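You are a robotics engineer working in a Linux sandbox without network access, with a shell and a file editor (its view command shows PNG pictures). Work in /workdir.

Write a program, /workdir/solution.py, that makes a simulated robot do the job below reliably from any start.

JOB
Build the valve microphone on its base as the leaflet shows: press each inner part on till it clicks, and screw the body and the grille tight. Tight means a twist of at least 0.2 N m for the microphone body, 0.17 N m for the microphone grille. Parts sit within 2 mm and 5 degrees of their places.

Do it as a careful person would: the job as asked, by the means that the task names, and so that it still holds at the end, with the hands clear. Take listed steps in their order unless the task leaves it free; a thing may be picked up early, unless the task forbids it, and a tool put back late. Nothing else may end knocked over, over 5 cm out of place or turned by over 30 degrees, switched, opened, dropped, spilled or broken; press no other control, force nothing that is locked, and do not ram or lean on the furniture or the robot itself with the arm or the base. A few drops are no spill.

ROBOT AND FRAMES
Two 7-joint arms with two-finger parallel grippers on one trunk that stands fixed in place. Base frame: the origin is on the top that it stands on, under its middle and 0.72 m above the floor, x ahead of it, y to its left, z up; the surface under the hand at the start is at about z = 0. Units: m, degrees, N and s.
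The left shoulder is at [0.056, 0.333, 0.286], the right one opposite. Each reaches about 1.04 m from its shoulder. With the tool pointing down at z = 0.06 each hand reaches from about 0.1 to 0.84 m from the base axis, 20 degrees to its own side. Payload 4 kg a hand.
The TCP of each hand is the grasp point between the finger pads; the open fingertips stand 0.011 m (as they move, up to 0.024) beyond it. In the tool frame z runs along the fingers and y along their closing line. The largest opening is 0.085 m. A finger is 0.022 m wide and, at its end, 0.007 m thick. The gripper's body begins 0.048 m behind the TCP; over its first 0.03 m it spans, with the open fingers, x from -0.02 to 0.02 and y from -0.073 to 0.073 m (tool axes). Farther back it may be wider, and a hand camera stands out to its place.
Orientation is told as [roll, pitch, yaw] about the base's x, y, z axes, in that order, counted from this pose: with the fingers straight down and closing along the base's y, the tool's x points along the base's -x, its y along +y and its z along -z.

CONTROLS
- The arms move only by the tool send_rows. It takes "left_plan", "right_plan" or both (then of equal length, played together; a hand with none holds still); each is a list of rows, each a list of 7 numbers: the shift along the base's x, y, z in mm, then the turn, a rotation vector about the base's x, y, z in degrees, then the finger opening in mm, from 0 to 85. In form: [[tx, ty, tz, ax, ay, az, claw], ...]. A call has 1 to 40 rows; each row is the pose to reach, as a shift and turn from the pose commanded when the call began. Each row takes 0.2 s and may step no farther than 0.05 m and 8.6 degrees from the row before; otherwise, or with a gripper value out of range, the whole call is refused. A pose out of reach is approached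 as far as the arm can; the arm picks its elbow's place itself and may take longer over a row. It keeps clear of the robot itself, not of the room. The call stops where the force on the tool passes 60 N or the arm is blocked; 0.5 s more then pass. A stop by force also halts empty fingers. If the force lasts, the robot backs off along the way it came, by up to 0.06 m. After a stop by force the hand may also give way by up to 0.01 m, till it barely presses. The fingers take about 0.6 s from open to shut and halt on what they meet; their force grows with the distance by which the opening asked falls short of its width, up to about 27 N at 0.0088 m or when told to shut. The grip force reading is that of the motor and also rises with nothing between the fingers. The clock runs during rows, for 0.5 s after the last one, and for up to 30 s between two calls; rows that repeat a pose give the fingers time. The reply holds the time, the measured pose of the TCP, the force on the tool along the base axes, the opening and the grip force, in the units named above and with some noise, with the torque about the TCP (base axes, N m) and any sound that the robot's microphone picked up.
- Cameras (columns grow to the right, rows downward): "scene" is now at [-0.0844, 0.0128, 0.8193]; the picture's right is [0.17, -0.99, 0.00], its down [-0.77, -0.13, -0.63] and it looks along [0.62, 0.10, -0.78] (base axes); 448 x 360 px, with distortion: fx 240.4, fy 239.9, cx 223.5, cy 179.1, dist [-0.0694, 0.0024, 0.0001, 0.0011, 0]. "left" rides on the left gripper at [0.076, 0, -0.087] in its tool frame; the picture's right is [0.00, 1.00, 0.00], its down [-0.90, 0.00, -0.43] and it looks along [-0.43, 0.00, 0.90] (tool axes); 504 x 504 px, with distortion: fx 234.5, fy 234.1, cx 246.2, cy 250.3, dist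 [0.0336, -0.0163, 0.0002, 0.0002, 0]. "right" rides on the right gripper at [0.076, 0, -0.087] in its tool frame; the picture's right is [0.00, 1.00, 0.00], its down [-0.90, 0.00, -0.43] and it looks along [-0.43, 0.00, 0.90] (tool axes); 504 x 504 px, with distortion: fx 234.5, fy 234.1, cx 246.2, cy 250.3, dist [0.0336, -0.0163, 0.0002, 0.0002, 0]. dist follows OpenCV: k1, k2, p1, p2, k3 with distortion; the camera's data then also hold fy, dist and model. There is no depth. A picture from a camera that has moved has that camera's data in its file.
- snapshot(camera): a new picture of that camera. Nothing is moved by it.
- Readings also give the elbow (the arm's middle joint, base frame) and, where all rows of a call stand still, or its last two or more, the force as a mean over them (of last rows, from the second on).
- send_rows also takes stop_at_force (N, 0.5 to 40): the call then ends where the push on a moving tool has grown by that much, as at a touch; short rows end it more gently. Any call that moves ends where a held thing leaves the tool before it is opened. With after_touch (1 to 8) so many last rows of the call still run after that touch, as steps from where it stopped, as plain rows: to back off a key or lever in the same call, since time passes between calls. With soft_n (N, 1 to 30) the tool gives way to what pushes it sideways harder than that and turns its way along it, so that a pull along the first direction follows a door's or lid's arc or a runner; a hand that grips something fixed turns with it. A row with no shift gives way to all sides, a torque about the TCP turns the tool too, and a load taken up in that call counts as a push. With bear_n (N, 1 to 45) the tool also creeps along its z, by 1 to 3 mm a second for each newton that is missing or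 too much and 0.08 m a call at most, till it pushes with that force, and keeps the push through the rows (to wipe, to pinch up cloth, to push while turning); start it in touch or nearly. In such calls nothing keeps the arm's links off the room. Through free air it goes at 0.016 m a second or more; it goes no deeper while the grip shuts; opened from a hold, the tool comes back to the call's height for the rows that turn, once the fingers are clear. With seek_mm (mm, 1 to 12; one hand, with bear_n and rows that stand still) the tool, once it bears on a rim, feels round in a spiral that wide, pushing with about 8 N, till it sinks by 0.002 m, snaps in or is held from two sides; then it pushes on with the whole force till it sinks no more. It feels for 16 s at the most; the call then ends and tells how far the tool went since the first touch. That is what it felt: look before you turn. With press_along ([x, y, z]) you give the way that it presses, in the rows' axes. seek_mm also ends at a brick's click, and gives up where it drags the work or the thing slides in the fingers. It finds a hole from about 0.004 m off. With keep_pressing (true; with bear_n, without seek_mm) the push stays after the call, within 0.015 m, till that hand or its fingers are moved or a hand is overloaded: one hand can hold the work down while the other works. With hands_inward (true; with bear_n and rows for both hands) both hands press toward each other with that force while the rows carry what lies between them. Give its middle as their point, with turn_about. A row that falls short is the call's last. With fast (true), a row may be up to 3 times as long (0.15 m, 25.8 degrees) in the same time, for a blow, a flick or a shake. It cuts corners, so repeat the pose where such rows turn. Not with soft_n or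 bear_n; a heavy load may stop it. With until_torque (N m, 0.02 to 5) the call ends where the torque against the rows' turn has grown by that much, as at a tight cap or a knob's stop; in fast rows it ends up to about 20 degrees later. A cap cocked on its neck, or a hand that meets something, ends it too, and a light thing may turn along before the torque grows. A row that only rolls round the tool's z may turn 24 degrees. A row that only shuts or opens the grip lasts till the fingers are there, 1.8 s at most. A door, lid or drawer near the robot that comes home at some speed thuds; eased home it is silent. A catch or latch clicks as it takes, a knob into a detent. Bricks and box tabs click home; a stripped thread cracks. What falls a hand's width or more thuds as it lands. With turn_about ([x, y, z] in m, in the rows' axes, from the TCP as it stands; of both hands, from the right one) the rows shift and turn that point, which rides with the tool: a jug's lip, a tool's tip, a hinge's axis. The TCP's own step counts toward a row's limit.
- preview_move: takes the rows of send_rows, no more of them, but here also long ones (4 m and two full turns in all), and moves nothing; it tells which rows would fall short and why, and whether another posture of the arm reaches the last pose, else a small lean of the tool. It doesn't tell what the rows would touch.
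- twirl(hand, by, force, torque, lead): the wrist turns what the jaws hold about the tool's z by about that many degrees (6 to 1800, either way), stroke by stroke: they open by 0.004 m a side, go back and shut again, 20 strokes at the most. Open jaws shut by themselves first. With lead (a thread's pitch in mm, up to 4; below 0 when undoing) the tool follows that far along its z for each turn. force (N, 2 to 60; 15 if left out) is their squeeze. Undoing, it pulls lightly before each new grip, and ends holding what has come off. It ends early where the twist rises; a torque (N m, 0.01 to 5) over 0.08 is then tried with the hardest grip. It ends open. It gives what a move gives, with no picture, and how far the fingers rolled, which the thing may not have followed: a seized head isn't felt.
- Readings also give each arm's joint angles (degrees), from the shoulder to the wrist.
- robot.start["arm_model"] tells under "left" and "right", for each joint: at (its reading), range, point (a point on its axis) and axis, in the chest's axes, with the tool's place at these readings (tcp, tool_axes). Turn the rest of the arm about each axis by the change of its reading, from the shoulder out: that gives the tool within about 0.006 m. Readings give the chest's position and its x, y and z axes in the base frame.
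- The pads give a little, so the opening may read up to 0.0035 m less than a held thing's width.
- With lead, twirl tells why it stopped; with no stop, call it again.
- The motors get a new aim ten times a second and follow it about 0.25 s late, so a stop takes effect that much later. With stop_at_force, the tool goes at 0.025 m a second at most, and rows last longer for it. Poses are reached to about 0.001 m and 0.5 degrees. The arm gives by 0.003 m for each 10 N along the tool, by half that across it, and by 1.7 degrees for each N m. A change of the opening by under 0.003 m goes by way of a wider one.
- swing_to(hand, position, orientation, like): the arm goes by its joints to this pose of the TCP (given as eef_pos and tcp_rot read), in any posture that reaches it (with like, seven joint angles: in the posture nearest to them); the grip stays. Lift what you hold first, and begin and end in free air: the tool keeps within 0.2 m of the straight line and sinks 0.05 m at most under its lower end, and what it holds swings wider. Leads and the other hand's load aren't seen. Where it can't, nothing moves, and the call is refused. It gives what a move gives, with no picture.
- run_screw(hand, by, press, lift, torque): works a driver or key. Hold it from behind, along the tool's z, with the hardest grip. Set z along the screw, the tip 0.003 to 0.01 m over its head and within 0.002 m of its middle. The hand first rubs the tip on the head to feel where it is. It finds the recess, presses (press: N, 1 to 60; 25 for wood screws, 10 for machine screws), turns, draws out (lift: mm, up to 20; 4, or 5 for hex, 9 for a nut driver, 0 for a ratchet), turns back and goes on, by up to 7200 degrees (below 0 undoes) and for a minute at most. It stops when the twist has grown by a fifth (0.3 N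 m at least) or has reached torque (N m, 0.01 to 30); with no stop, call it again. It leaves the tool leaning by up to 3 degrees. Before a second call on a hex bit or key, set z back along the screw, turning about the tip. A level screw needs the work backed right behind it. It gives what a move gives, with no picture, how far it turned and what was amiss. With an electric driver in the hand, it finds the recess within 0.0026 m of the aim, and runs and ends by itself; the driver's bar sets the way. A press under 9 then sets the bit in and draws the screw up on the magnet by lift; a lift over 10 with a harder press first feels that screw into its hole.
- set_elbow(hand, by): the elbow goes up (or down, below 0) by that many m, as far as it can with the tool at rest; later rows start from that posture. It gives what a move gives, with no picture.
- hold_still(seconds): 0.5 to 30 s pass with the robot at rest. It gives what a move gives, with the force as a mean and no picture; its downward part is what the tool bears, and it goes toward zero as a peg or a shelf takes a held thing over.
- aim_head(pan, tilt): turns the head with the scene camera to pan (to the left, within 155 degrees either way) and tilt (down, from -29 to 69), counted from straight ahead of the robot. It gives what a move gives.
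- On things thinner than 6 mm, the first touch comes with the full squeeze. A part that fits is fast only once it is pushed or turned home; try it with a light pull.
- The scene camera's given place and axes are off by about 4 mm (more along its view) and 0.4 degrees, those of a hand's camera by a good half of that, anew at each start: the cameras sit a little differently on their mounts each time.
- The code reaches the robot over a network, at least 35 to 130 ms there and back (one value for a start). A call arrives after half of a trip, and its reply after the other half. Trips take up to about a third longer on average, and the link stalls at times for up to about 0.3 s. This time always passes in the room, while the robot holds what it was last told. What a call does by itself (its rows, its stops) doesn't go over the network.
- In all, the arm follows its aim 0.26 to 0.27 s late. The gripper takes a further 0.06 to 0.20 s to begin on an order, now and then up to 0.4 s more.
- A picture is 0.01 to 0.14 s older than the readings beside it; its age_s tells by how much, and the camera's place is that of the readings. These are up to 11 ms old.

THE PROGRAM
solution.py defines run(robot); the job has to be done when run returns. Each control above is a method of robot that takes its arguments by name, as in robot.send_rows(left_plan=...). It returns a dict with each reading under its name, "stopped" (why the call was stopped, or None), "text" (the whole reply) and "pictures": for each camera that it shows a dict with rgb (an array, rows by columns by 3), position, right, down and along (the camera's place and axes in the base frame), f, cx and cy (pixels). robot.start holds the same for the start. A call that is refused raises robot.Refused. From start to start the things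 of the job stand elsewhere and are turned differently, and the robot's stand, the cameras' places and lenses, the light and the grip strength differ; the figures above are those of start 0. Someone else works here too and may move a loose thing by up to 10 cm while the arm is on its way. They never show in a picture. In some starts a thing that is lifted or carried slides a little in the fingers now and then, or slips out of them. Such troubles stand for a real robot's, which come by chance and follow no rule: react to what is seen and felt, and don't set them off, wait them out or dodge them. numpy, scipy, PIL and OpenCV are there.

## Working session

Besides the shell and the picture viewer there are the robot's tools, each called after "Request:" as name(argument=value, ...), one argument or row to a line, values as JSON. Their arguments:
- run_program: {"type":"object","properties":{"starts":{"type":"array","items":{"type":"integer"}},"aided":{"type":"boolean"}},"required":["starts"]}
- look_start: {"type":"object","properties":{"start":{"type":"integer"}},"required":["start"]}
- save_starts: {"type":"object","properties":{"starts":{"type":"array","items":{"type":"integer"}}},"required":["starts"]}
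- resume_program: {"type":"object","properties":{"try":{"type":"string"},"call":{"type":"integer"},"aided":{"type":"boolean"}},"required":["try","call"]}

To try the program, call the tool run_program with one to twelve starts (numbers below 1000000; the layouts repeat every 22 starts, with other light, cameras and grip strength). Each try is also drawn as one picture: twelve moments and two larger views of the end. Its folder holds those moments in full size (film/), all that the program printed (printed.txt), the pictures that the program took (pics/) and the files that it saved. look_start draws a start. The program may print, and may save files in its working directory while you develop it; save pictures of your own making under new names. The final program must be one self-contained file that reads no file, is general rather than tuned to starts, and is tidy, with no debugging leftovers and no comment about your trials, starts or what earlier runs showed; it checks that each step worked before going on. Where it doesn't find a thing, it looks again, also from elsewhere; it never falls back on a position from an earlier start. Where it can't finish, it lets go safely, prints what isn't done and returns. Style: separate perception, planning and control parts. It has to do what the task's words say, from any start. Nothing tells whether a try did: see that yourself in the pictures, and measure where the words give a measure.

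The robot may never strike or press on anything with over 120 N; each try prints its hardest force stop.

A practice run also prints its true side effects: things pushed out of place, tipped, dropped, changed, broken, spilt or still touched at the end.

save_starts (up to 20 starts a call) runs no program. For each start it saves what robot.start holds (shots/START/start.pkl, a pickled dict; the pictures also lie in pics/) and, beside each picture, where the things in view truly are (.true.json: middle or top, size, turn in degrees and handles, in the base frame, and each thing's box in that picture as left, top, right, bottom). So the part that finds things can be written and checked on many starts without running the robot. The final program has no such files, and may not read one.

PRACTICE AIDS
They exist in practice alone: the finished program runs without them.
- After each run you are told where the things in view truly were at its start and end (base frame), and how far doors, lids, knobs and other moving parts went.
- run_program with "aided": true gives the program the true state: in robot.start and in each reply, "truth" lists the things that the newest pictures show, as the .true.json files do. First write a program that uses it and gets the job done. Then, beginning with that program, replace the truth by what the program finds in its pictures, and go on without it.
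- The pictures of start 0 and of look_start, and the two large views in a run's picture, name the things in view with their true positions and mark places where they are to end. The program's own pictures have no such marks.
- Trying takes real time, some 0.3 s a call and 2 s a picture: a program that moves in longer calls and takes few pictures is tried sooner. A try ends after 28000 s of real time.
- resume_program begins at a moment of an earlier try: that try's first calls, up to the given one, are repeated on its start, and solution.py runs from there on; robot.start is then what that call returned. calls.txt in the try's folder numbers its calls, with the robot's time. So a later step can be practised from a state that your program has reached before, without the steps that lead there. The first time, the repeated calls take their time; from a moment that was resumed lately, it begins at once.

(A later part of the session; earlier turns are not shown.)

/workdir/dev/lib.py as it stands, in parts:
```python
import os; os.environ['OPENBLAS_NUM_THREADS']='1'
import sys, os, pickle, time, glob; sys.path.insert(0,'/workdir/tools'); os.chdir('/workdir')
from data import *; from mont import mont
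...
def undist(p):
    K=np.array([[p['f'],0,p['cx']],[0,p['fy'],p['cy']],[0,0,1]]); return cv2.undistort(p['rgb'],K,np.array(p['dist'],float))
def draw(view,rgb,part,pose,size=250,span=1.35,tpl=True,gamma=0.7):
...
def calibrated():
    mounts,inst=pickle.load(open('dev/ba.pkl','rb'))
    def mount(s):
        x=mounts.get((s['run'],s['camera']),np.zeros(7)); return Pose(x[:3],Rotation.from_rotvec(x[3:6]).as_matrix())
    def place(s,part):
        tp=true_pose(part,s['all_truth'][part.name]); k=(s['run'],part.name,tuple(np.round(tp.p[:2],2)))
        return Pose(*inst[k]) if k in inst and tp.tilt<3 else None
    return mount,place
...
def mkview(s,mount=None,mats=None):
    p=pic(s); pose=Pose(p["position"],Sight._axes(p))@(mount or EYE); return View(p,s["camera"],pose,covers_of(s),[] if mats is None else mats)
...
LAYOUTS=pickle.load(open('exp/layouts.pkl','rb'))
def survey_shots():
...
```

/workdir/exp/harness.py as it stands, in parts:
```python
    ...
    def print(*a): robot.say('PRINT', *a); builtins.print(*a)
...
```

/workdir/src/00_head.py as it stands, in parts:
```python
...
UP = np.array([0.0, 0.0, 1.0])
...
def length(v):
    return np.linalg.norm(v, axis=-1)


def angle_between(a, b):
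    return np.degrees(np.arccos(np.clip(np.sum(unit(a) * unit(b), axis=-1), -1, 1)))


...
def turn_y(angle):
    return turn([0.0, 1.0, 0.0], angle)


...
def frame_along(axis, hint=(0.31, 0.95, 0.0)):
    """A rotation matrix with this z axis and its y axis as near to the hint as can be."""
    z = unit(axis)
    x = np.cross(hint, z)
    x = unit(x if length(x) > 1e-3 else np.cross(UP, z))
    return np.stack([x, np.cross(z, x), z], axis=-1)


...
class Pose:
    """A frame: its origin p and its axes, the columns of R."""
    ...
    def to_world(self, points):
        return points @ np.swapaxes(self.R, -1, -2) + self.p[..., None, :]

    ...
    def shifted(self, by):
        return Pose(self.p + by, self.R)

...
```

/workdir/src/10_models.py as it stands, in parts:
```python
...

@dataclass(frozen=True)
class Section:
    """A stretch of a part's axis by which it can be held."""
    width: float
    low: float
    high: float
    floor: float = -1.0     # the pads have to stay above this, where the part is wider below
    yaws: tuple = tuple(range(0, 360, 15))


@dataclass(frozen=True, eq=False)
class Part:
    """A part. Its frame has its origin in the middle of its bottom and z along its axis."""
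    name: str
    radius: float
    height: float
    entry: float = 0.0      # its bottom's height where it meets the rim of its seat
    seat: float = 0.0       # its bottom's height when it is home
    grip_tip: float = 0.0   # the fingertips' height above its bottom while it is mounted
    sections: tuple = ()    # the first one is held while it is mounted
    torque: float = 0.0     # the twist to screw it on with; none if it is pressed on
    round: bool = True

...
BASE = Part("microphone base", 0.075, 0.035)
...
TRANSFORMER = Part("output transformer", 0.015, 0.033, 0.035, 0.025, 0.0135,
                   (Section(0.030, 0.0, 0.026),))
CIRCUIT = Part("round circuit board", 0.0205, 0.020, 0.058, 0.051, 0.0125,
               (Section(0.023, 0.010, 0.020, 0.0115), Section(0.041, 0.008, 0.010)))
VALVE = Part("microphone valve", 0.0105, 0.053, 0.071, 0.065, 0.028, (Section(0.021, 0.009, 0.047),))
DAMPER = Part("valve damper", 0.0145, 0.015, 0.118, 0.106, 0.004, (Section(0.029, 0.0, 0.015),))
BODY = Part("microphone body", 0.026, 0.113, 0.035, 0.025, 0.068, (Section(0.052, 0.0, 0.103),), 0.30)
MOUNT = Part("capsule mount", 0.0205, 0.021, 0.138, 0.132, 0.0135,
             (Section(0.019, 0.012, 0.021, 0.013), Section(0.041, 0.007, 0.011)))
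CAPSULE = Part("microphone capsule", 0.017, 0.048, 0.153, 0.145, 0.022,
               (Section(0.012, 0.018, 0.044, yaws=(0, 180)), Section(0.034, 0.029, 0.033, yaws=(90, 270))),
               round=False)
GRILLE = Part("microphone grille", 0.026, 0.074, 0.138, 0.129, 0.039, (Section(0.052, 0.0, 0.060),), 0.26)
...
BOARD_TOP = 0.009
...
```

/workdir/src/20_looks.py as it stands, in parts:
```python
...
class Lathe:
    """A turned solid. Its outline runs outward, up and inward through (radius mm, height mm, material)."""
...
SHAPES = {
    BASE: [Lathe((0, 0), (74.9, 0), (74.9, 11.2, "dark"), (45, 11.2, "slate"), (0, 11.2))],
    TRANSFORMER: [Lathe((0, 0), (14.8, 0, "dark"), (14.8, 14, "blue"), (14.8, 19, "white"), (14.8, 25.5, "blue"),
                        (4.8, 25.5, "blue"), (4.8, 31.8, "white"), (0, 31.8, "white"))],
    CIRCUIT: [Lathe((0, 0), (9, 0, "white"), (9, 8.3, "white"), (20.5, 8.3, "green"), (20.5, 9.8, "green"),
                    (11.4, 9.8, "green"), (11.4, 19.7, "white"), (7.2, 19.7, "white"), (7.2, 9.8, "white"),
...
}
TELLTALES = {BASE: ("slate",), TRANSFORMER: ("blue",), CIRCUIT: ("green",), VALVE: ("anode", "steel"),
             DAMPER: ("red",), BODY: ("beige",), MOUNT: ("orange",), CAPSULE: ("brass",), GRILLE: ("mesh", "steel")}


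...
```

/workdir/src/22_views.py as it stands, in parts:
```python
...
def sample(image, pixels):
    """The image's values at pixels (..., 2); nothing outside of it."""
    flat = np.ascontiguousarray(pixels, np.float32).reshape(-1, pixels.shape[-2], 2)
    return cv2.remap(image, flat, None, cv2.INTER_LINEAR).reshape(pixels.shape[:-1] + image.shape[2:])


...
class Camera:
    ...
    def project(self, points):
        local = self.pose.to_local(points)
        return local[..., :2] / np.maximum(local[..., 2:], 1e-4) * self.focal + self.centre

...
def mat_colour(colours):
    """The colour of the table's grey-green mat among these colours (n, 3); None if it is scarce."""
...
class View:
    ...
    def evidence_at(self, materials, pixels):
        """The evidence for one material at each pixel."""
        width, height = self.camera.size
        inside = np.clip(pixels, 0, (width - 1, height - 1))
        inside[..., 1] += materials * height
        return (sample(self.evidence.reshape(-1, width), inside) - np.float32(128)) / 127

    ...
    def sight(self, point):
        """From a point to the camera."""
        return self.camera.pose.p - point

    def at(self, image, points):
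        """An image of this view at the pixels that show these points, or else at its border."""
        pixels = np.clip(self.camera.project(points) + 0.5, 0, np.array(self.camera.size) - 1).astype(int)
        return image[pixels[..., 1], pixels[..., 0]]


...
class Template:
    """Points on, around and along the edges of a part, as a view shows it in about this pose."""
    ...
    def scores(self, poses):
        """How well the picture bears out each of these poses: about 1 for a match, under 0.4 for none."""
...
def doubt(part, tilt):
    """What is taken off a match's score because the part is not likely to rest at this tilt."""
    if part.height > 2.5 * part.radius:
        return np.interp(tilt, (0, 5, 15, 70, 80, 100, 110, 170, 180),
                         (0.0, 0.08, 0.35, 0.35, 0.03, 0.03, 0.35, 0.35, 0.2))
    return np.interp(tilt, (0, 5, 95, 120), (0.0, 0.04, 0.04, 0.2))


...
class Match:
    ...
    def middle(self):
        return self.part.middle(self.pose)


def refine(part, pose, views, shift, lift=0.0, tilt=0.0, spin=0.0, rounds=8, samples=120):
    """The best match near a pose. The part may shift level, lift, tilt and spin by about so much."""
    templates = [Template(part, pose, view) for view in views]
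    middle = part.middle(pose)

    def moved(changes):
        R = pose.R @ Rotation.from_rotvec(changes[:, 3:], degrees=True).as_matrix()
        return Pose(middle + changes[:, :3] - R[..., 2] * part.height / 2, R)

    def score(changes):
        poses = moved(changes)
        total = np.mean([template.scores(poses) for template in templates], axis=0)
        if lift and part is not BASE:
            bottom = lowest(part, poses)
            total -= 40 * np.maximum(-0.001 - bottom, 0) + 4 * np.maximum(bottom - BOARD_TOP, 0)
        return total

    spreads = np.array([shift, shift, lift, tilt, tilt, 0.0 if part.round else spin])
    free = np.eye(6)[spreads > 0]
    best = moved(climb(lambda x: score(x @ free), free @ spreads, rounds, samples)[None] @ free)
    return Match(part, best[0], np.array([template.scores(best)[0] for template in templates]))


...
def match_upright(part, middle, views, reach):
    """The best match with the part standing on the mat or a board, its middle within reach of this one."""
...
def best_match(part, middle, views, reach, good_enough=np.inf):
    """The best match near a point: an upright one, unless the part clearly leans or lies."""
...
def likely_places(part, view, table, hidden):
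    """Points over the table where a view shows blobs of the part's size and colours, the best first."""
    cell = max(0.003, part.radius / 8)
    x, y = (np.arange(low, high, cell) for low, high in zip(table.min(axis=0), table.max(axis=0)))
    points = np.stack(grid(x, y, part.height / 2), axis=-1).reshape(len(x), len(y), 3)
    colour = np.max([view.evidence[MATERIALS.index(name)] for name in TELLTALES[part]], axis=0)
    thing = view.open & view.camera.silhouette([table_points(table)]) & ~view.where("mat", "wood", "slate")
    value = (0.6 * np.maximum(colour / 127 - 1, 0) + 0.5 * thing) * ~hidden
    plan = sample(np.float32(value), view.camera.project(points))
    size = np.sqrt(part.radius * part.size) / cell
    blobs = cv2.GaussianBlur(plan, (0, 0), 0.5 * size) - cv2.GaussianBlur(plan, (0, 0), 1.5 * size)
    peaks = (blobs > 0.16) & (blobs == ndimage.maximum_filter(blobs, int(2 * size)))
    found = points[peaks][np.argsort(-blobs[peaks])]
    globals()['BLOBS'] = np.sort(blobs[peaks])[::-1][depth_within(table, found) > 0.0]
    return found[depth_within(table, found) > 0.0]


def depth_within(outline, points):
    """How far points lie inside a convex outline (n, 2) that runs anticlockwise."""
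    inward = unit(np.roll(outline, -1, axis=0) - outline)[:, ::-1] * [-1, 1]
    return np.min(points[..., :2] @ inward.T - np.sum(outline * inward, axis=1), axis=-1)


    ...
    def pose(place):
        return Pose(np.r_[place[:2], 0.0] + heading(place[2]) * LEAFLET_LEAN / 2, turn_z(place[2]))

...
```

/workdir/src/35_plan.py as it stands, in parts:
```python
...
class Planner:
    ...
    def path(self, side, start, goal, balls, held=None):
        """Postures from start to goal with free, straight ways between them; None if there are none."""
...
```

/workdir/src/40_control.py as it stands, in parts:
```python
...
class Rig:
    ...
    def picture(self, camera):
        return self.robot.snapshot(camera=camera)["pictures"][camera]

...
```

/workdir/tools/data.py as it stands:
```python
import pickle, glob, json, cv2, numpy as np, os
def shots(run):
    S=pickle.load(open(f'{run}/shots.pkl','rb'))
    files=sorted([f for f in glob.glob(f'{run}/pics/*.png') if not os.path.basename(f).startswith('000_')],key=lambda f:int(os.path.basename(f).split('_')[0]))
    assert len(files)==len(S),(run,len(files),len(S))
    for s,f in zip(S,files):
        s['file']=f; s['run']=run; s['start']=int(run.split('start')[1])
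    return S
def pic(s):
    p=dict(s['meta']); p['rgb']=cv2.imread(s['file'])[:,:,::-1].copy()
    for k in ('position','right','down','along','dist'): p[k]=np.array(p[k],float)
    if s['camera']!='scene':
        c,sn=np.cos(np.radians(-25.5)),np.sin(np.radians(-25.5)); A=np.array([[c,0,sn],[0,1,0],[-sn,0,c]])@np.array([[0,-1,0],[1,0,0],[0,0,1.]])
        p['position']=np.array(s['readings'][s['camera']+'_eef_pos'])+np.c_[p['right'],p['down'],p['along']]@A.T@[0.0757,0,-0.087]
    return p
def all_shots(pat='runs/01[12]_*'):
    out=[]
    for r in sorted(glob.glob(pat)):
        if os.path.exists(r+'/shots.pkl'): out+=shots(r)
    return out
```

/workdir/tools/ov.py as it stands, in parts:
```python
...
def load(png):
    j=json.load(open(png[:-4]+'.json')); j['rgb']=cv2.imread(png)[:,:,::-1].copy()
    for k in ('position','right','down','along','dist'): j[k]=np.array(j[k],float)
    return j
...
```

```bash
cd /workdir && cat > dev/t14c.py <<'EOF'
import pickle, numpy as np
D=pickle.load(open('dev/t14_0.pkl','rb'))+pickle.load(open('dev/t14_1.pkl','rb'))
for name in ('microphone valve','microphone capsule','microphone grille','round circuit board','output transformer','valve damper'):
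    print('==',name)
    for d in D:
        if d['part']!=name: continue
        for r in d['rows']:
            true=r['who']==name
            if (not true and r['score']>0.47 and r['blob']>0.25) or (true and r['score']<0.72):
                print('T' if true else ' ', d['file'][5:-4].replace('/pics',''), str(r['who']).split()[-1], 'd %.3f blob %.2f up %.2f score %.2f tilt %.0f range %.2f around %.2f inside %.2f col %.2f rank %d'%(r['d'],r['blob'],r['up'],r['score'],r['tilt'],r['range'],r['around'],r['inside'],r['col'],r['rank']))
EOF
python3 dev/t14c.py
```

```text
== microphone valve
  011_start67/012_left grille d 0.034 blob 0.54 up 0.46 score 0.62 tilt 98 range 0.39 around 0.67 inside 0.94 col 0.84 rank 0
  012_start79/023_left None d 0.048 blob 0.33 up 0.19 score 0.52 tilt 62 range 0.30 around 1.00 inside 0.51 col -0.09 rank 0
  012_start82/032_left body d 0.047 blob 0.62 up 0.34 score 0.53 tilt 99 range 0.37 around 0.44 inside 1.00 col 0.90 rank 0
  012_start84/105_left None d 0.447 blob 0.40 up 0.18 score 0.59 tilt 94 range 0.46 around 0.43 inside 0.69 col 0.54 rank 0
  012_start84/105_left None d 0.562 blob 0.33 up 0.23 score 0.56 tilt 97 range 0.58 around 0.47 inside 0.63 col 0.45 rank 1
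  012_start86/033_left None d 0.110 blob 0.33 up 0.20 score 0.61 tilt 152 range 0.23 around 0.97 inside 0.77 col 0.49 rank 1
  013_start91/046_left None d 0.361 blob 0.44 up 0.32 score 0.48 tilt 99 range 0.33 around 0.58 inside 0.80 col 0.63 rank 1
  013_start91/060_left None d 0.114 blob 0.33 up 0.25 score 0.60 tilt 47 range 0.41 around 1.00 inside 0.66 col 0.02 rank 0
  013_start89/049_left None d 0.399 blob 0.40 up 0.29 score 0.54 tilt 95 range 0.59 around 0.49 inside 0.75 col 0.51 rank 1
  013_start89/061_left grille d 0.028 blob 0.60 up 0.43 score 0.52 tilt 92 range 0.47 around 0.70 inside 0.75 col 0.64 rank 0
  013_start89/061_left None d 0.056 blob 0.30 up 0.24 score 0.58 tilt 53 range 0.46 around 1.00 inside 0.49 col -0.13 rank 2
  013_start89/071_left grille d 0.029 blob 0.61 up 0.40 score 0.50 tilt 86 range 0.44 around 0.55 inside 1.00 col 0.82 rank 0
  013_start89/180_left None d 0.057 blob 0.35 up 0.33 score 0.69 tilt 35 range 0.30 around 1.00 inside 0.70 col 0.20 rank 2
  013_start89/191_left None d 0.048 blob 0.38 up 0.24 score 0.52 tilt 149 range 0.42 around 0.95 inside 0.73 col 0.21 rank 0
T 012_start68/035_right valve d 0.022 blob 0.26 up 0.28 score 0.28 tilt 0 range 0.38 around 1.00 inside 0.52 col -0.03 rank 0
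T 012_start69/015_left valve d 0.016 blob 0.56 up 0.68 score 0.68 tilt 0 range 0.34 around 0.76 inside 0.92 col 0.72 rank 0
  012_start70/023_right None d 0.358 blob 0.45 up 0.22 score 0.61 tilt 95 range 0.65 around 0.47 inside 0.74 col 0.59 rank 1
  012_start70/050_right grille d 0.027 blob 0.57 up 0.46 score 0.50 tilt 97 range 0.25 around 0.57 inside 0.85 col 0.84 rank 0
  012_start70/050_right None d 0.035 blob 0.34 up 0.39 score 0.66 tilt 156 range 0.24 around 0.88 inside 0.62 col 0.46 rank 2
  012_start71/024_left None d 0.102 blob 0.34 up 0.49 score 0.62 tilt 164 range 0.22 around 0.98 inside 0.40 col 0.50 rank 1
T 012_start73/073_left valve d 0.001 blob 0.22 up 0.46 score 0.46 tilt 0 range 0.38 around 0.74 inside 0.68 col 0.48 rank 1
T 012_start75/026_left valve d 0.001 blob 0.39 up 0.21 score 0.45 tilt 91 range 0.23 around 0.95 inside 0.58 col 0.03 rank 2
  012_start82/019_left grille d 0.013 blob 0.63 up 0.61 score 0.61 tilt 0 range 0.20 around 0.17 inside 1.00 col 0.91 rank 0
  012_start86/021_left None d 0.285 blob 0.37 up 0.15 score 0.48 tilt 93 range 0.55 around 0.44 inside 0.78 col 0.45 rank 2
  012_start86/051_left None d 0.278 blob 0.41 up 0.13 score 0.52 tilt 87 range 0.44 around 0.50 inside 0.77 col 0.50 rank 1
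  012_start86/051_left None d 0.346 blob 0.36 up 0.20 score 0.57 tilt 99 range 0.61 around 0.48 inside 0.57 col 0.48 rank 2
  013_start91/043_left None d 0.049 blob 0.34 up 0.39 score 0.54 tilt 22 range 0.28 around 0.97 inside 0.79 col 0.36 rank 1
  013_start91/062_left None d 0.110 blob 0.34 up 0.40 score 0.63 tilt 27 range 0.25 around 1.00 inside 0.65 col 0.23 rank 1
  013_start89/031_left None d 0.054 blob 0.35 up 0.21 score 0.54 tilt 65 range 0.41 around 1.00 inside 0.54 col -0.24 rank 2
  013_start89/066_left board d 0.031 blob 0.34 up 0.45 score 0.49 tilt 164 range 0.44 around 0.86 inside 1.00 col 0.60 rank 1
  013_start89/094_left None d 0.056 blob 0.37 up 0.57 score 0.67 tilt 164 range 0.43 around 0.95 inside 0.85 col 0.62 rank 0
  013_start89/106_left None d 0.461 blob 0.36 up 0.37 score 0.59 tilt 99 range 0.39 around 0.38 inside 0.88 col 0.68 rank 2
== microphone capsule
T 012_start79/023_left capsule d 0.013 blob 0.34 up 0.58 score 0.71 tilt 102 range 0.32 around 0.80 inside 0.66 col 0.48 rank 0
T 013_start91/068_right capsule d 0.000 blob 0.35 up 0.70 score 0.70 tilt 0 range 0.30 around 0.84 inside 0.87 col 0.60 rank 0
T 013_start89/020_right capsule d 0.011 blob 0.23 up 0.33 score 0.33 tilt 0 range 0.32 around 0.88 inside 1.00 col 0.18 rank 1
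  013_start89/049_left None d 0.474 blob 0.42 up 0.50 score 0.59 tilt 94 range 0.68 around 0.00 inside 1.00 col 0.73 rank 0
  013_start89/180_left body d 0.048 blob 0.58 up 0.43 score 0.49 tilt 92 range 0.29 around 0.54 inside 0.94 col 0.37 rank 0
T 012_start82/019_left capsule d 0.000 blob 0.44 up 0.60 score 0.60 tilt 0 range 0.26 around 0.96 inside 0.98 col 0.62 rank 0
  012_start86/051_left None d 0.380 blob 0.31 up 0.34 score 0.58 tilt 88 range 0.56 around 0.00 inside 1.00 col 0.68 rank 1
  013_start91/049_left valve d 0.022 blob 0.26 up 0.48 score 0.49 tilt 90 range 0.31 around 0.71 inside 0.84 col 0.29 rank 1
T 013_start91/057_left capsule d 0.001 blob 0.40 up 0.65 score 0.65 tilt 0 range 0.48 around 0.91 inside 0.95 col 0.62 rank 0
  013_start91/062_left None d 0.099 blob 0.45 up 0.43 score 0.54 tilt 90 range 0.38 around 0.57 inside 0.66 col 0.70 rank 0
  013_start91/062_left None d 0.102 blob 0.43 up 0.49 score 0.68 tilt 79 range 0.42 around 0.63 inside 0.77 col 0.71 rank 1
  013_start89/054_left None d 0.506 blob 0.51 up 0.50 score 0.60 tilt 85 range 0.68 around 0.12 inside 0.99 col 0.70 rank 0
T 013_start89/094_left capsule d 0.010 blob 0.37 up 0.66 score 0.66 tilt 0 range 0.45 around 0.79 inside 0.71 col 0.75 rank 0
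  013_start89/106_left None d 0.463 blob 0.32 up 0.47 score 0.47 tilt 0 range 0.41 around 0.05 inside 0.99 col 0.71 rank 0
  013_start89/106_left None d 0.514 blob 0.28 up 0.52 score 0.52 tilt 0 range 0.45 around 0.00 inside 0.96 col 0.64 rank 1
== microphone grille
  012_start75/014_left body d 0.032 blob 0.46 up 0.63 score 0.65 tilt 90 range 0.33 around 0.81 inside 0.97 col 0.48 rank 0
T 012_start86/033_left grille d 0.000 blob 0.20 up 0.30 score 0.30 tilt 0 range 0.28 around 0.95 inside 0.89 col 0.09 rank 0
T 013_start91/060_left grille d 0.001 blob 0.21 up 0.33 score 0.33 tilt 0 range 0.44 around 1.00 inside 0.64 col 0.25 rank 1
T 013_start89/061_left grille d 0.001 blob 0.43 up 0.72 score 0.72 tilt 0 range 0.45 around 0.99 inside 0.66 col 0.48 rank 0
T 013_start89/071_left grille d 0.017 blob 0.46 up 0.47 score 0.50 tilt 90 range 0.42 around 1.00 inside 0.70 col 0.38 rank 0
  013_start89/180_left body d 0.026 blob 0.53 up 0.45 score 0.49 tilt 80 range 0.28 around 0.95 inside 0.95 col 0.31 rank 0
T 012_start70/050_right grille d 0.043 blob 0.31 up 0.26 score 0.32 tilt 90 range 0.23 around 0.94 inside 0.22 col 0.47 rank 0
T 012_start71/188_left grille d 0.009 blob 0.22 up 0.27 score 0.27 tilt 0 range 0.19 around 1.00 inside 0.86 col 0.12 rank 1
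T 012_start82/019_left grille d 0.001 blob 0.40 up 0.42 score 0.42 tilt 0 range 0.19 around 1.00 inside 0.82 col 0.53 rank 0
T 013_start91/057_left grille d 0.011 blob 0.35 up 0.41 score 0.41 tilt 0 range 0.41 around 1.00 inside 0.78 col 0.37 rank 0
  013_start91/062_left None d 0.073 blob 0.53 up 0.43 score 0.53 tilt 90 range 0.36 around 0.66 inside 0.66 col 0.42 rank 0
  013_start89/185_left base d 0.052 blob 0.37 up 0.50 score 0.50 tilt 0 range 0.34 around 0.69 inside 0.38 col 0.62 rank 0
== round circuit board
T 011_start77/016_right board d 0.001 blob 0.50 up 0.49 score 0.49 tilt 0 range 0.35 around 0.57 inside 0.98 col 0.46 rank 0
T 012_start69/031_left board d 0.008 blob 0.22 up 0.21 score 0.21 tilt 0 range 0.35 around 0.81 inside 0.98 col 0.10 rank 0
  012_start69/073_right None d 0.117 blob 0.28 up 0.07 score 0.48 tilt 66 range 0.47 around 0.84 inside 0.48 col -0.20 rank 2
  012_start73/027_right None d 0.153 blob 0.32 up 0.09 score 0.48 tilt 62 range 0.46 around 0.85 inside 0.63 col -0.14 rank 0
  012_start75/014_left body d 0.047 blob 0.40 up 0.51 score 0.52 tilt 12 range 0.32 around 0.57 inside 0.89 col 0.49 rank 0
  013_start91/021_right base d 0.022 blob 0.26 up 0.34 score 0.47 tilt 17 range 0.30 around 0.00 inside 0.90 col 0.09 rank 1
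  013_start91/032_left valve d 0.027 blob 0.31 up 0.32 score 0.47 tilt 97 range 0.43 around 0.85 inside 0.79 col 0.15 rank 0
T 013_start91/053_left board d 0.014 blob 0.48 up 0.36 score 0.36 tilt 0 range 0.41 around 0.78 inside 0.95 col 0.38 rank 0
T 013_start89/038_left board d 0.005 blob 0.61 up 0.60 score 0.63 tilt 17 range 0.61 around 0.61 inside 0.95 col 0.77 rank 0
  013_start89/061_left body d 0.049 blob 0.50 up 0.52 score 0.52 tilt 17 range 0.58 around 0.71 inside 0.88 col 0.43 rank 0
T 012_start69/047_left board d 0.011 blob 0.33 up 0.29 score 0.29 tilt 0 range 0.38 around 0.91 inside 0.90 col -0.02 rank 0
T 012_start70/023_right board d 0.008 blob 0.47 up 0.36 score 0.49 tilt 33 range 0.39 around 0.75 inside 0.91 col 0.46 rank 0
  013_start91/018_right base d 0.016 blob 0.25 up 0.39 score 0.54 tilt 77 range 0.32 around 0.00 inside 0.99 col 0.65 rank 1
T 013_start91/043_left board d 0.001 blob 0.48 up 0.66 score 0.66 tilt 0 range 0.27 around 0.78 inside 0.96 col 0.46 rank 0
== output transformer
T 011_start72/017_left transformer d 0.001 blob 0.31 up 0.56 score 0.56 tilt 0 range 0.33 around 1.00 inside 0.92 col 0.42 rank 1
  013_start89/071_left base d 0.046 blob 0.31 up 0.18 score 0.48 tilt 121 range 0.45 around 0.65 inside 0.48 col 0.62 rank 1
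  013_start89/054_left None d 0.491 blob 0.35 up 0.22 score 0.53 tilt 147 range 0.54 around 0.86 inside 0.71 col 0.54 rank 0
== valve damper
  013_start91/046_left None d 0.420 blob 0.44 up 0.44 score 0.73 tilt 42 range 0.40 around 0.00 inside 1.00 col 0.77 rank 0
  013_start91/046_left None d 0.397 blob 0.35 up 0.52 score 0.69 tilt 42 range 0.40 around 0.00 inside 1.00 col 0.78 rank 1
  013_start89/049_left transformer d 0.004 blob 0.34 up 0.35 score 0.49 tilt 18 range 0.37 around 0.45 inside 1.00 col -0.86 rank 0
  013_start89/106_left None d 0.502 blob 0.37 up 0.49 score 0.61 tilt 61 range 0.53 around 0.01 inside 1.00 col 0.70 rank 0
```

```bash
cd /workdir && python3 - <<'EOF'
import re
def sub(f,a,b,n=1):
    s=open(f).read(); assert s.count(a)>=1,(f,a); open(f,'w').write(s.replace(a,b) if n==0 else s.replace(a,b,n))
sub('src/20_looks.py','''TELLTALES = {BASE: ("slate",), TRANSFORMER: ("blue",), CIRCUIT: ("green",), VALVE: ("anode", "steel"),
             DAMPER: ("red",), BODY: ("beige",), MOUNT: ("orange",), CAPSULE: ("brass",), GRILLE: ("mesh", "steel")}
''','''

@dataclass(frozen=True)
class Telltale:
    """What gives a part away in a picture."""
    materials: tuple
    least_blob: float       # a fainter blob of these materials is not worth a closer look
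    usual_score: float      # what its shape scores where it is in plain view


TELLTALES = {       # those that are the least likely to be mistaken come first
    BASE: Telltale(("slate",), 0.16, 1.0),
    BODY: Telltale(("beige",), 0.36, 1.05),
    GRILLE: Telltale(("mesh", "steel"), 0.28, 0.95),
    DAMPER: Telltale(("red",), 0.42, 1.3),
    MOUNT: Telltale(("orange",), 0.38, 1.1),
    TRANSFORMER: Telltale(("blue",), 0.38, 1.0),
    CIRCUIT: Telltale(("green",), 0.29, 0.95),
    CAPSULE: Telltale(("brass",), 0.25, 0.95),
    VALVE: Telltale(("anode", "steel"), 0.27, 0.8),
}
''')
sub('src/22_views.py','''    return Match(part, best[0], np.array([template.scores(best)[0] for template in templates]))''',
'''    return Match(part, best[0], np.array([t.scores(best)[0] for t in templates]) / TELLTALES[part].usual_score)''')
sub('src/22_views.py','for name in TELLTALES[part]]','for name in TELLTALES[part].materials]')
sub('src/22_views.py','(blobs > 0.16)','(blobs > TELLTALES[part].least_blob)')
sub('src/22_views.py',"    globals()['BLOBS'] = np.sort(blobs[peaks])[::-1][depth_within(table, found) > 0.0]\n",'')
EOF
cat > dev/t15.py <<'EOF'
exec(open('/workdir/dev/lib.py').read())
mount,place=calibrated()
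S=[s for s in all_shots() if s['start']%22==9 and s['camera']!='scene']+[s for s in survey_shots() if s['start']%22==9 and s['camera']!='scene']
ims=[]
for s in S:
    T={**LAYOUTS[9],**s['all_truth']}; t=T[VALVE.name]
    if t['tilt']<45: continue
    v=mkview(s,mount(s)); c=np.array(t['centre']); uv=v.camera.project(c); r=length(v.sight(c))
    if not (20<uv[0]<484 and 20<uv[1]<484) or r>0.6 or not v.at(v.open,c[None])[0]: continue
    m=best_match(VALVE,c,[v],0.005)
    print(s['file'],s['tag'],'range %.2f score %.2f tilt %.0f'%(r,m.score,m.pose.tilt),(m.middle-c)*1000,m.pose.axis)
    rgb=undist(pic(s)); ims+=[draw(v,rgb,VALVE,m.pose,tpl=False),draw(v,rgb,VALVE,m.pose)]
ims=ims[:20]; ims+=[0*ims[0]]*(-len(ims)%4)
cv2.imwrite('dev/lying_valve.png',np.vstack([np.hstack(ims[i:i+4]) for i in range(0,len(ims),4)]))
EOF
python3 dev/t15.py
```

```text
runs/012_start75/pics/020_left.png look microphone base range 0.28 score 0.76 tilt 88 [-7.22  0.12  8.57] [-1.    0.03  0.04]
runs/012_start75/pics/023_left.png look microphone valve range 0.25 score 0.53 tilt 141 [-7.   -0.45 14.07] [ 0.62  0.05 -0.78]
runs/012_start75/pics/026_left.png look microphone valve range 0.25 score 0.57 tilt 91 [-0.04  0.75  0.39] [-1.    0.02 -0.01]
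runs/012_start75/pics/028_left.png look microphone valve range 0.25 score 0.67 tilt 93 [ 1.02 -0.84  4.48] [-1.    0.05 -0.06]
runs/012_start75/pics/031_left.png look output transformer range 0.30 score 0.50 tilt 130 [-7.71 -0.37 12.96] [ 0.76  0.08 -0.64]
runs/012_start75/pics/034_left.png pre output transformer range 0.20 score 0.46 tilt 107 [-5.3 -4.9 11.6] [-0.92  0.28 -0.29]
runs/012_start75/pics/036_left.png near output transformer range 0.16 score 0.71 tilt 91 [-0.24 -1.2  -0.7 ] [-1.   -0.04 -0.02]
runs/012_start75/pics/041_left.png held output transformer range 0.13 score 0.66 tilt 90 [-0.27 -0.48 -1.3 ] [-1.   -0.03  0.  ]
runs/012_start75/pics/095_left.png pre valve damper range 0.30 score 0.71 tilt 88 [0.53 0.45 0.44] [-1.    0.04  0.04]
runs/010_start53/pics/013_left.png survey range 0.49 score 0.45 tilt 0 [-0.87  9.11 16.5 ] [0. 0. 1.]
runs/010_start53/pics/015_left.png survey range 0.51 score 0.58 tilt 82 [-5.31  1.29  1.48] [-0.99  0.03  0.14]
runs/010_start53/pics/025_right.png survey range 0.55 score 0.27 tilt 151 [  2.92 -12.8   15.46] [-0.15  0.46 -0.88]
runs/010_start53/pics/028_right.png survey range 0.54 score 0.37 tilt 156 [-9.63 -7.47 24.92] [ 0.33  0.25 -0.91]
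```

View /workdir/dev/lying_valve.png

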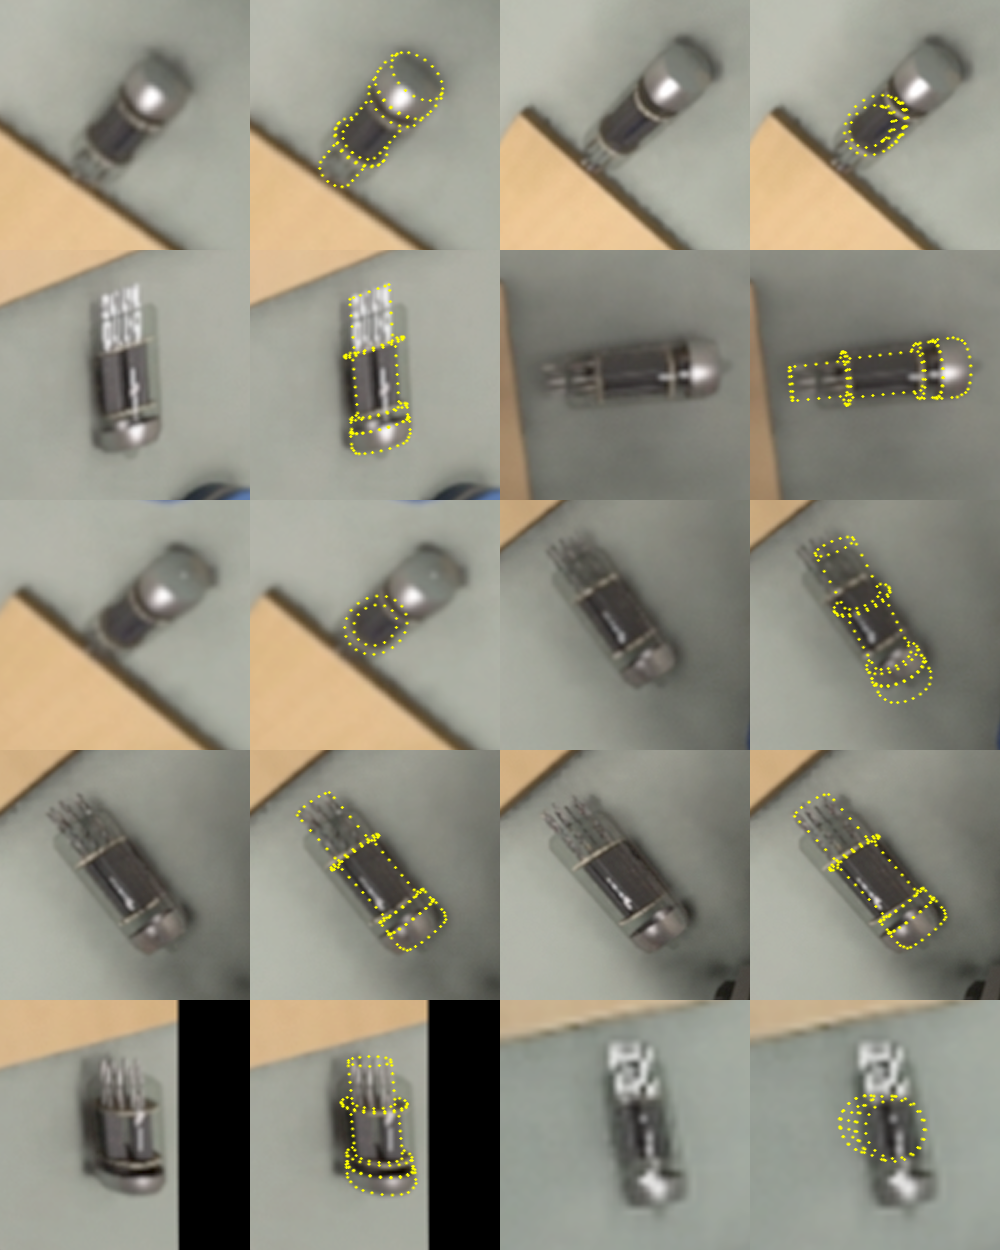

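```bash
cd /workdir && cat > tools/sub.py <<'EOF'
def sub(f,a,b,n=1):
    f='/workdir/src/'+f if '/' not in f else f
    s=open(f).read(); assert s.count(a)>=1,(f,a); assert n==0 or s.count(a)==1,('many',f,a); open(f,'w').write(s.replace(a,b))
def between(f,a,b,new):
    f='/workdir/src/'+f if '/' not in f else f
    s=open(f).read(); assert s.count(a)==1,(f,a); i=s.index(a); j=s.index(b,i) if b else len(s); open(f,'w').write(s[:i]+new+s[j:])
EOF
python3 - <<'EOF'
import sys; sys.path.insert(0,'/workdir/tools')
from sub import *
sub('22_views.py','''        return np.interp(tilt, (0, 5, 15, 70, 80, 100, 110, 170, 180),
                         (0.0, 0.08, 0.35, 0.35, 0.03, 0.03, 0.35, 0.35, 0.2))''','''        return np.interp(tilt, (0, 5, 25, 55, 78, 102, 125, 160, 180),
                         (0.0, 0.08, 0.7, 0.7, 0.02, 0.02, 0.7, 0.7, 0.2))''')
sub('22_views.py','''            total -= 40 * np.maximum(-0.001 - bottom, 0) + 4 * np.maximum(bottom - BOARD_TOP, 0)
''','''            total -= 40 * np.maximum(-0.001 - bottom, 0) + 4 * np.maximum(bottom - BOARD_TOP, 0)
            total -= doubt(part, angle_between(poses.axis, UP))
''')
EOF
cat >> dev/t15.py <<'EOF'
cols={'anode':[],'dome':[],'pins':[]}
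for s in S:
    T={**LAYOUTS[9],**s['all_truth']}; t=T[VALVE.name]
    if t['tilt']<45: continue
    v=mkview(s,mount(s)); c=np.array(t['centre']); uv=v.camera.project(c); r=length(v.sight(c))
    if not (20<uv[0]<484 and 20<uv[1]<484) or r>0.6 or not v.at(v.open,c[None])[0]: continue
    R=frame_along([-1,0.03,0]); m=refine(VALVE,Pose(c-R[:,2]*VALVE.height/2,R),[v],0.001)
    tp=Template(VALVE,m.pose,v); P=tp.points[tp.count:]; ins=tp.weights>0; px=v.camera.project(m.pose.to_world(P))
    ev=v.evidence_at(tp.materials,px[None])[0]
    rgb=np.float32(undist(pic(s))); logs=np.log(cv2.GaussianBlur(rgb,(0,0),0.7)+8); col=np.dstack([logs.mean(2),logs[...,0]-logs[...,1],logs[...,2]-logs[...,1]]); col-=mat_colour(col[v.open][::7]); C=sample(col,px)*100
    out=''
    for k,(a,b) in dict(pins=(0,.0168),anode=(.019,.039),dome=(.046,.06)).items():
        i=ins&(P[:,2]>=a)&(P[:,2]<b)
        if i.any(): out+=' %s n%d ev %.2f %s'%(k,i.sum(),ev[i].mean(),np.round(np.median(C[i],0)))
    print('%.2f'%m.scores[0],'col %.2f'%(ev@tp.weights),out)
EOF
python3 dev/t15.py
```

```text
runs/012_start75/pics/020_left.png look microphone base range 0.28 score 0.79 tilt 102 [-6.61  1.34  3.42] [ 0.98 -0.08 -0.21]
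runs/012_start75/pics/023_left.png look microphone valve range 0.25 score 0.83 tilt 102 [-10.21   0.8    7.21] [ 0.98 -0.03 -0.2 ]
runs/012_start75/pics/026_left.png look microphone valve range 0.25 score 0.59 tilt 91 [-0.02  0.83  0.59] [-1.    0.02 -0.01]
runs/012_start75/pics/028_left.png look microphone valve range 0.25 score 0.69 tilt 90 [ 0.78 -1.01  4.3 ] [-1.    0.04 -0.  ]
runs/012_start75/pics/031_left.png look output transformer range 0.30 score 0.83 tilt 102 [-7.55  0.47  3.35] [ 0.98  0.   -0.21]
runs/012_start75/pics/034_left.png pre output transformer range 0.20 score 0.77 tilt 80 [-1.49 -2.96 -0.27] [-0.99  0.02  0.17]
runs/012_start75/pics/036_left.png near output transformer range 0.16 score 0.72 tilt 91 [-0.24 -1.21 -0.67] [-1.   -0.03 -0.02]
runs/012_start75/pics/041_left.png held output transformer range 0.13 score 0.70 tilt 79 [-1.11 -2.19 -0.1 ] [-0.98 -0.07  0.19]
runs/012_start75/pics/095_left.png pre valve damper range 0.30 score 0.72 tilt 88 [ 0.09 -0.03 -0.2 ] [-1.    0.05  0.04]
runs/010_start53/pics/013_left.png survey range 0.49 score 0.45 tilt 0 [-0.87  9.11 16.5 ] [0. 0. 1.]
runs/010_start53/pics/015_left.png survey range 0.51 score 0.67 tilt 102 [-8.61  1.58  3.37] [ 0.98 -0.03 -0.21]
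runs/010_start53/pics/025_right.png survey range 0.55 score 0.39 tilt 78 [3.16 0.81 0.43] [-0.96 -0.17  0.21]
runs/010_start53/pics/028_right.png survey range 0.54 score 0.63 tilt 79 [-1.33  1.41  0.33] [-0.97 -0.12  0.19]
0.78 col 0.29  pins n12 ev 0.33 [-56.   3.  -2.] anode n18 ev 0.69 [-106.    7.    3.] dome n18 ev -0.31 [-58.   0.   1.]
0.74 col 0.29  pins n10 ev 0.36 [-57.   4.  -3.] anode n18 ev 0.72 [-111.    8.    4.] dome n21 ev -0.37 [-49.  -1.   0.]
0.60 col 0.17  pins n23 ev -0.50 [22.  2.  8.] anode n29 ev 0.44 [-60.   7.   8.] dome n3 ev -0.62 [-20.   3.   0.]
0.70 col 0.39  pins n18 ev 0.67 [-74.   6.   1.] anode n33 ev 0.66 [-108.    6.    4.] dome n3 ev 0.03 [-41.   4.   3.]
0.68 col 0.25  pins n9 ev 0.73 [-71.   8.  -4.] anode n14 ev 0.68 [-106.    7.    5.] dome n25 ev -0.43 [-42.  -1.  -0.]
0.72 col 0.37  pins n15 ev 0.11 [-70.   3.  -0.] anode n30 ev 0.70 [-109.    7.    2.] dome n3 ev -0.35 [-63.   3.  -1.]
0.74 col 0.36  pins n15 ev 0.14 [-69.   3.   1.] anode n31 ev 0.67 [-112.    7.    4.] dome n5 ev -0.02 [-70.   4.  -1.]
0.66 col 0.25  pins n15 ev -0.36 [-50.   2.   1.] anode n33 ev 0.52 [-113.    8.    3.] dome n5 ev 0.38 [-66.   7.   1.]
0.74 col 0.33  pins n18 ev 0.24 [-31.   6.   3.] anode n23 ev 0.43 [-68.   6.   6.] dome n3 ev -0.31 [-38.   3.   1.]
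0.43 col 0.18  pins n24 ev -0.46 [4. 4. 4.] anode n29 ev 0.47 [-83.   6.   3.] dome n2 ev -0.63 [-19.   2.   1.]
0.56 col 0.18  pins n18 ev -0.49 [-40.   0.  -2.] anode n21 ev 0.56 [-100.    7.    3.] dome n14 ev -0.50 [-44.   1.  -0.]
0.44 col 0.21  pins n19 ev -0.34 [-52.   2.  -1.] anode n33 ev 0.44 [-78.   4.   1.] dome n1 ev -0.98 [-19.   0.   0.]
0.55 col 0.21  pins n15 ev -0.29 [-48.   0.  -2.] anode n25 ev 0.44 [-86.   4.   1.] dome n14 ev -0.40 [-38.   1.   0.]
```

```bash
cd /workdir && cat > dev/t16.py <<'EOF'
exec(open('/workdir/dev/lib.py').read())
mount,place=calibrated()
S={int(os.path.basename(s['file'])[:3]):s for s in shots('runs/012_start75')}
V={k:mkview(S[k],mount(S[k])) for k in (20,23,26,28,31,34,36,95)}
c=np.array(S[23]['all_truth'][VALVE.name]['centre'])
for combo in ((23,26),(23,28),(26,28),(23,26,28),(23,31),(20,23,36),(23,31,28),(31,95),(23,95,34),(31,26,34),(20,28)):
    t0=time.time(); m=best_match(VALVE,c+[0.004,0.002,0.002],[V[k] for k in combo],0.005)
    r=refine(VALVE,Pose(m.middle+m.pose.axis*VALVE.height/2,m.pose.R@turn_y(180.)),[V[k] for k in combo],0.004,0.002,5); r=refine(VALVE,r.pose,[V[k] for k in combo],0.001,0.001,3)
    print(combo,'%.2f'%m.score,m.scores,'tilt %.0f'%m.pose.tilt,(m.middle-c)*1000,m.pose.axis,'| reversed %.2f'%r.score,'%.1fs'%(time.time()-t0))
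EOF
python3 dev/t16.py
```

```text
(23, 26) 0.65 [0.73 0.61] tilt 90 [-0.08  0.74  0.21] [-1.    0.03 -0.  ] | reversed 0.58 1.0s
(23, 28) 0.70 [0.73 0.71] tilt 91 [0.   0.67 0.51] [-1.    0.03 -0.02] | reversed 0.61 0.9s
(26, 28) 0.64 [0.6  0.71] tilt 90 [-0.12  0.54 -0.08] [-1.    0.03  0.01] | reversed 0.43 0.9s
(23, 26, 28) 0.66 [0.74 0.61 0.69] tilt 90 [-0.08  0.67  0.1 ] [-1.    0.03  0.  ] | reversed 0.54 1.6s
(23, 31) 0.83 [0.85 0.84] tilt 101 [-6.79  0.61  3.08] [ 0.98 -0.01 -0.19] | reversed 0.68 1.0s
(20, 23, 36) 0.73 [0.77 0.73 0.74] tilt 89 [-0.08  0.84 -0.33] [-1.    0.04  0.01] | reversed 0.64 1.4s
(23, 31, 28) 0.72 [0.81 0.8  0.61] tilt 98 [-5.08  0.71  1.97] [ 0.99 -0.   -0.15] | reversed 0.66 1.3s
(31, 95) 0.68 [0.65 0.75] tilt 86 [0.57 0.57 0.58] [-1.    0.07  0.07] | reversed 0.60 0.9s
(23, 95, 34) 0.69 [0.7  0.73 0.71] tilt 87 [0.83 0.62 0.38] [-1.    0.03  0.05] | reversed 0.60 1.4s
(31, 26, 34) 0.63 [0.66 0.6  0.71] tilt 89 [-0.31  0.51 -0.35] [-1.    0.03  0.02] | reversed 0.53 1.3s
(20, 28) 0.72 [0.78 0.7 ] tilt 91 [-0.06  0.6   0.18] [-1.    0.04 -0.01] | reversed 0.64 1.0s
```

```bash
cd /workdir && python3 - <<'EOF'
import sys; sys.path.insert(0,'/workdir/tools')
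from sub import *
sub('22_views.py','''        return np.interp(tilt, (0, 5, 25, 55, 78, 102, 125, 160, 180),
                         (0.0, 0.08, 0.7, 0.7, 0.02, 0.02, 0.7, 0.7, 0.2))''','''        return np.interp(tilt, (0, 5, 25, 55, 75, 90, 105, 125, 160, 180),
                         (0.0, 0.08, 0.7, 0.7, 0.12, 0.0, 0.12, 0.7, 0.7, 0.2))''')
EOF
cat > dev/t17.py <<'EOF'
exec(open('/workdir/dev/lib.py').read())
mount,place=calibrated()
S=all_shots(); groups={}
for s in S:
    if s['tag'] in('look microphone valve','pre microphone valve','near microphone valve'): groups.setdefault((s['run'],s['tag'][:4],tuple(np.round(s['all_truth'][VALVE.name]['centre'],2))),[]).append(s)
cases=[]
for k,g in groups.items():
    pl=place(g[0],VALVE)
    if pl is not None: cases.append((k[1],pl,[mkview(s,mount(s)) for s in g[:2]]))
S75={int(os.path.basename(s['file'])[:3]):s for s in shots('runs/012_start75')}
V={k:mkview(S75[k],mount(S75[k])) for k in (20,23,26,28,31,34,36,95)}
c=np.array(S75[23]['all_truth'][VALVE.name]['centre'])
low=[(0, 0), (6, 0), (6, 17, "anode"), (9.2, 17, "anode"), (9.2, 17.6), (6.7, 17.6, "beige"),(6.7, 39, "anode"), (9.2, 39, "anode"), (9.2, 43.8, "anode"), (9.7, 43.8), (9.7, 49.5)]
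for name,out in (('as is',low+[(8.7,51.5,'steel'),(0,51.8,'steel')]),('top unknown',low+[(8.7,51.5,'steel'),(0,51.8)]),('pins too',[(0,0),(6,0),(6,17)]+low[3:]+[(8.7,51.5,'steel'),(0,51.8)])):
    SHAPES[VALVE]=[Lathe(*out)]; print(name)
    for kind in ('look','pre ','near'):
        E=[]
        for k,pl,vs in cases:
            if k!=kind: continue
            m=match_upright(VALVE,VALVE.middle(pl)+[0.002,-0.002,0],vs,0.005) if k=='look' else refine(VALVE,refine(VALVE,pl.shifted([0.001,0.001,0]),vs[:1],0.003).pose,vs[:1],0.0008)
            E.append((length(m.pose.p-pl.p)*1000,m.score))
        E=np.array(E); print('  ',kind,len(E),'err',np.percentile(E[:,0],[50,90,100]),'score',np.percentile(E[:,1],[0,10,50]))
    for combo in ((23,26,28),(23,31),(20,23,36),(23,31,28),(31,26,34)):
        m=best_match(VALVE,c+[0.004,0.002,0.002],[V[k] for k in combo],0.005)
        r=refine(VALVE,Pose(m.middle+m.pose.axis*VALVE.height/2,m.pose.R@turn_y(180.)),[V[k] for k in combo],0.004,0.002,5); r=refine(VALVE,r.pose,[V[k] for k in combo],0.001,0.001,3)
        print('  ',combo,'%.2f'%m.score,m.scores,'tilt %.0f'%m.pose.tilt,(m.middle-c)*1000,m.pose.axis,'| reversed %.2f'%r.score)
EOF
python3 dev/t17.py
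```

```text
as is
   look 15 err [0.51 0.76 0.95] score [0.91 0.97 1.13]
   pre  15 err [0.46 0.83 1.02] score [0.82 0.87 0.94]
   near 5 err [0.62 0.74 0.75] score [0.86 0.87 0.88]
   (23, 26, 28) 0.68 [0.73 0.61 0.7 ] tilt 90 [-0.05  0.68  0.11] [-1.    0.03  0.  ] | reversed 0.52
   (23, 31) 0.74 [0.73 0.74] tilt 90 [-3.64  2.   -1.11] [ 0.99 -0.11  0.  ] | reversed 0.70
   (20, 23, 36) 0.75 [0.77 0.73 0.75] tilt 90 [-0.03  0.81 -0.28] [-1.    0.05  0.  ] | reversed 0.66
   (23, 31, 28) 0.70 [0.73 0.66 0.69] tilt 90 [-0.09  0.9  -0.13] [-1.    0.03  0.  ] | reversed 0.65
   (31, 26, 34) 0.65 [0.65 0.6  0.71] tilt 90 [-0.19  0.58 -0.2 ] [-1.    0.03  0.  ] | reversed 0.55
top unknown
   look 15 err [0.48 0.72 0.88] score [0.94 0.97 1.13]
   pre  15 err [0.59 0.91 1.04] score [0.77 0.8  0.87]
   near 5 err [0.65 0.73 0.76] score [0.8  0.8  0.86]
   (23, 26, 28) 0.73 [0.88 0.61 0.7 ] tilt 90 [-0.06  0.7   0.15] [-1.    0.03 -0.  ] | reversed 0.52
   (23, 31) 0.90 [0.89 0.91] tilt 90 [ 0.26  1.06 -0.41] [-1.    0.02  0.  ] | reversed 0.74
   (20, 23, 36) 0.85 [0.91 0.88 0.74] tilt 90 [-0.04  0.83 -0.3 ] [-1.    0.04  0.  ] | reversed 0.66
   (23, 31, 28) 0.82 [0.89 0.87 0.7 ] tilt 90 [-0.11  0.9  -0.13] [-1.    0.03  0.  ] | reversed 0.65
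   (31, 26, 34) 0.73 [0.87 0.6  0.71] tilt 90 [-0.19  0.58 -0.19] [-1.    0.03  0.  ] | reversed 0.55
pins too
   look 15 err [0.5  0.72 1.01] score [0.94 0.98 1.14]
   pre  15 err [0.6  0.94 1.07] score [0.8  0.81 0.87]
   near 5 err [0.65 0.75 0.79] score [0.85 0.85 0.87]
   (23, 26, 28) 0.82 [0.95 0.78 0.75] tilt 90 [-0.02  0.71  0.12] [-1.    0.03 -0.  ] | reversed 0.67
   (23, 31) 0.90 [0.9  0.89] tilt 90 [-2.87  1.21 -1.22] [ 1.   -0.02 -0.  ] | reversed 0.93
   (20, 23, 36) 0.91 [0.97 0.94 0.82] tilt 90 [ 0.09  0.82 -0.3 ] [-1.    0.04  0.  ] | reversed 0.82
   (23, 31, 28) 0.87 [0.95 0.9  0.76] tilt 90 [-0.06  0.9  -0.1 ] [-1.    0.02  0.  ] | reversed 0.81
   (31, 26, 34) 0.82 [0.89 0.77 0.8 ] tilt 90 [-0.08  0.61 -0.07] [-1.    0.03  0.  ] | reversed 0.69
```

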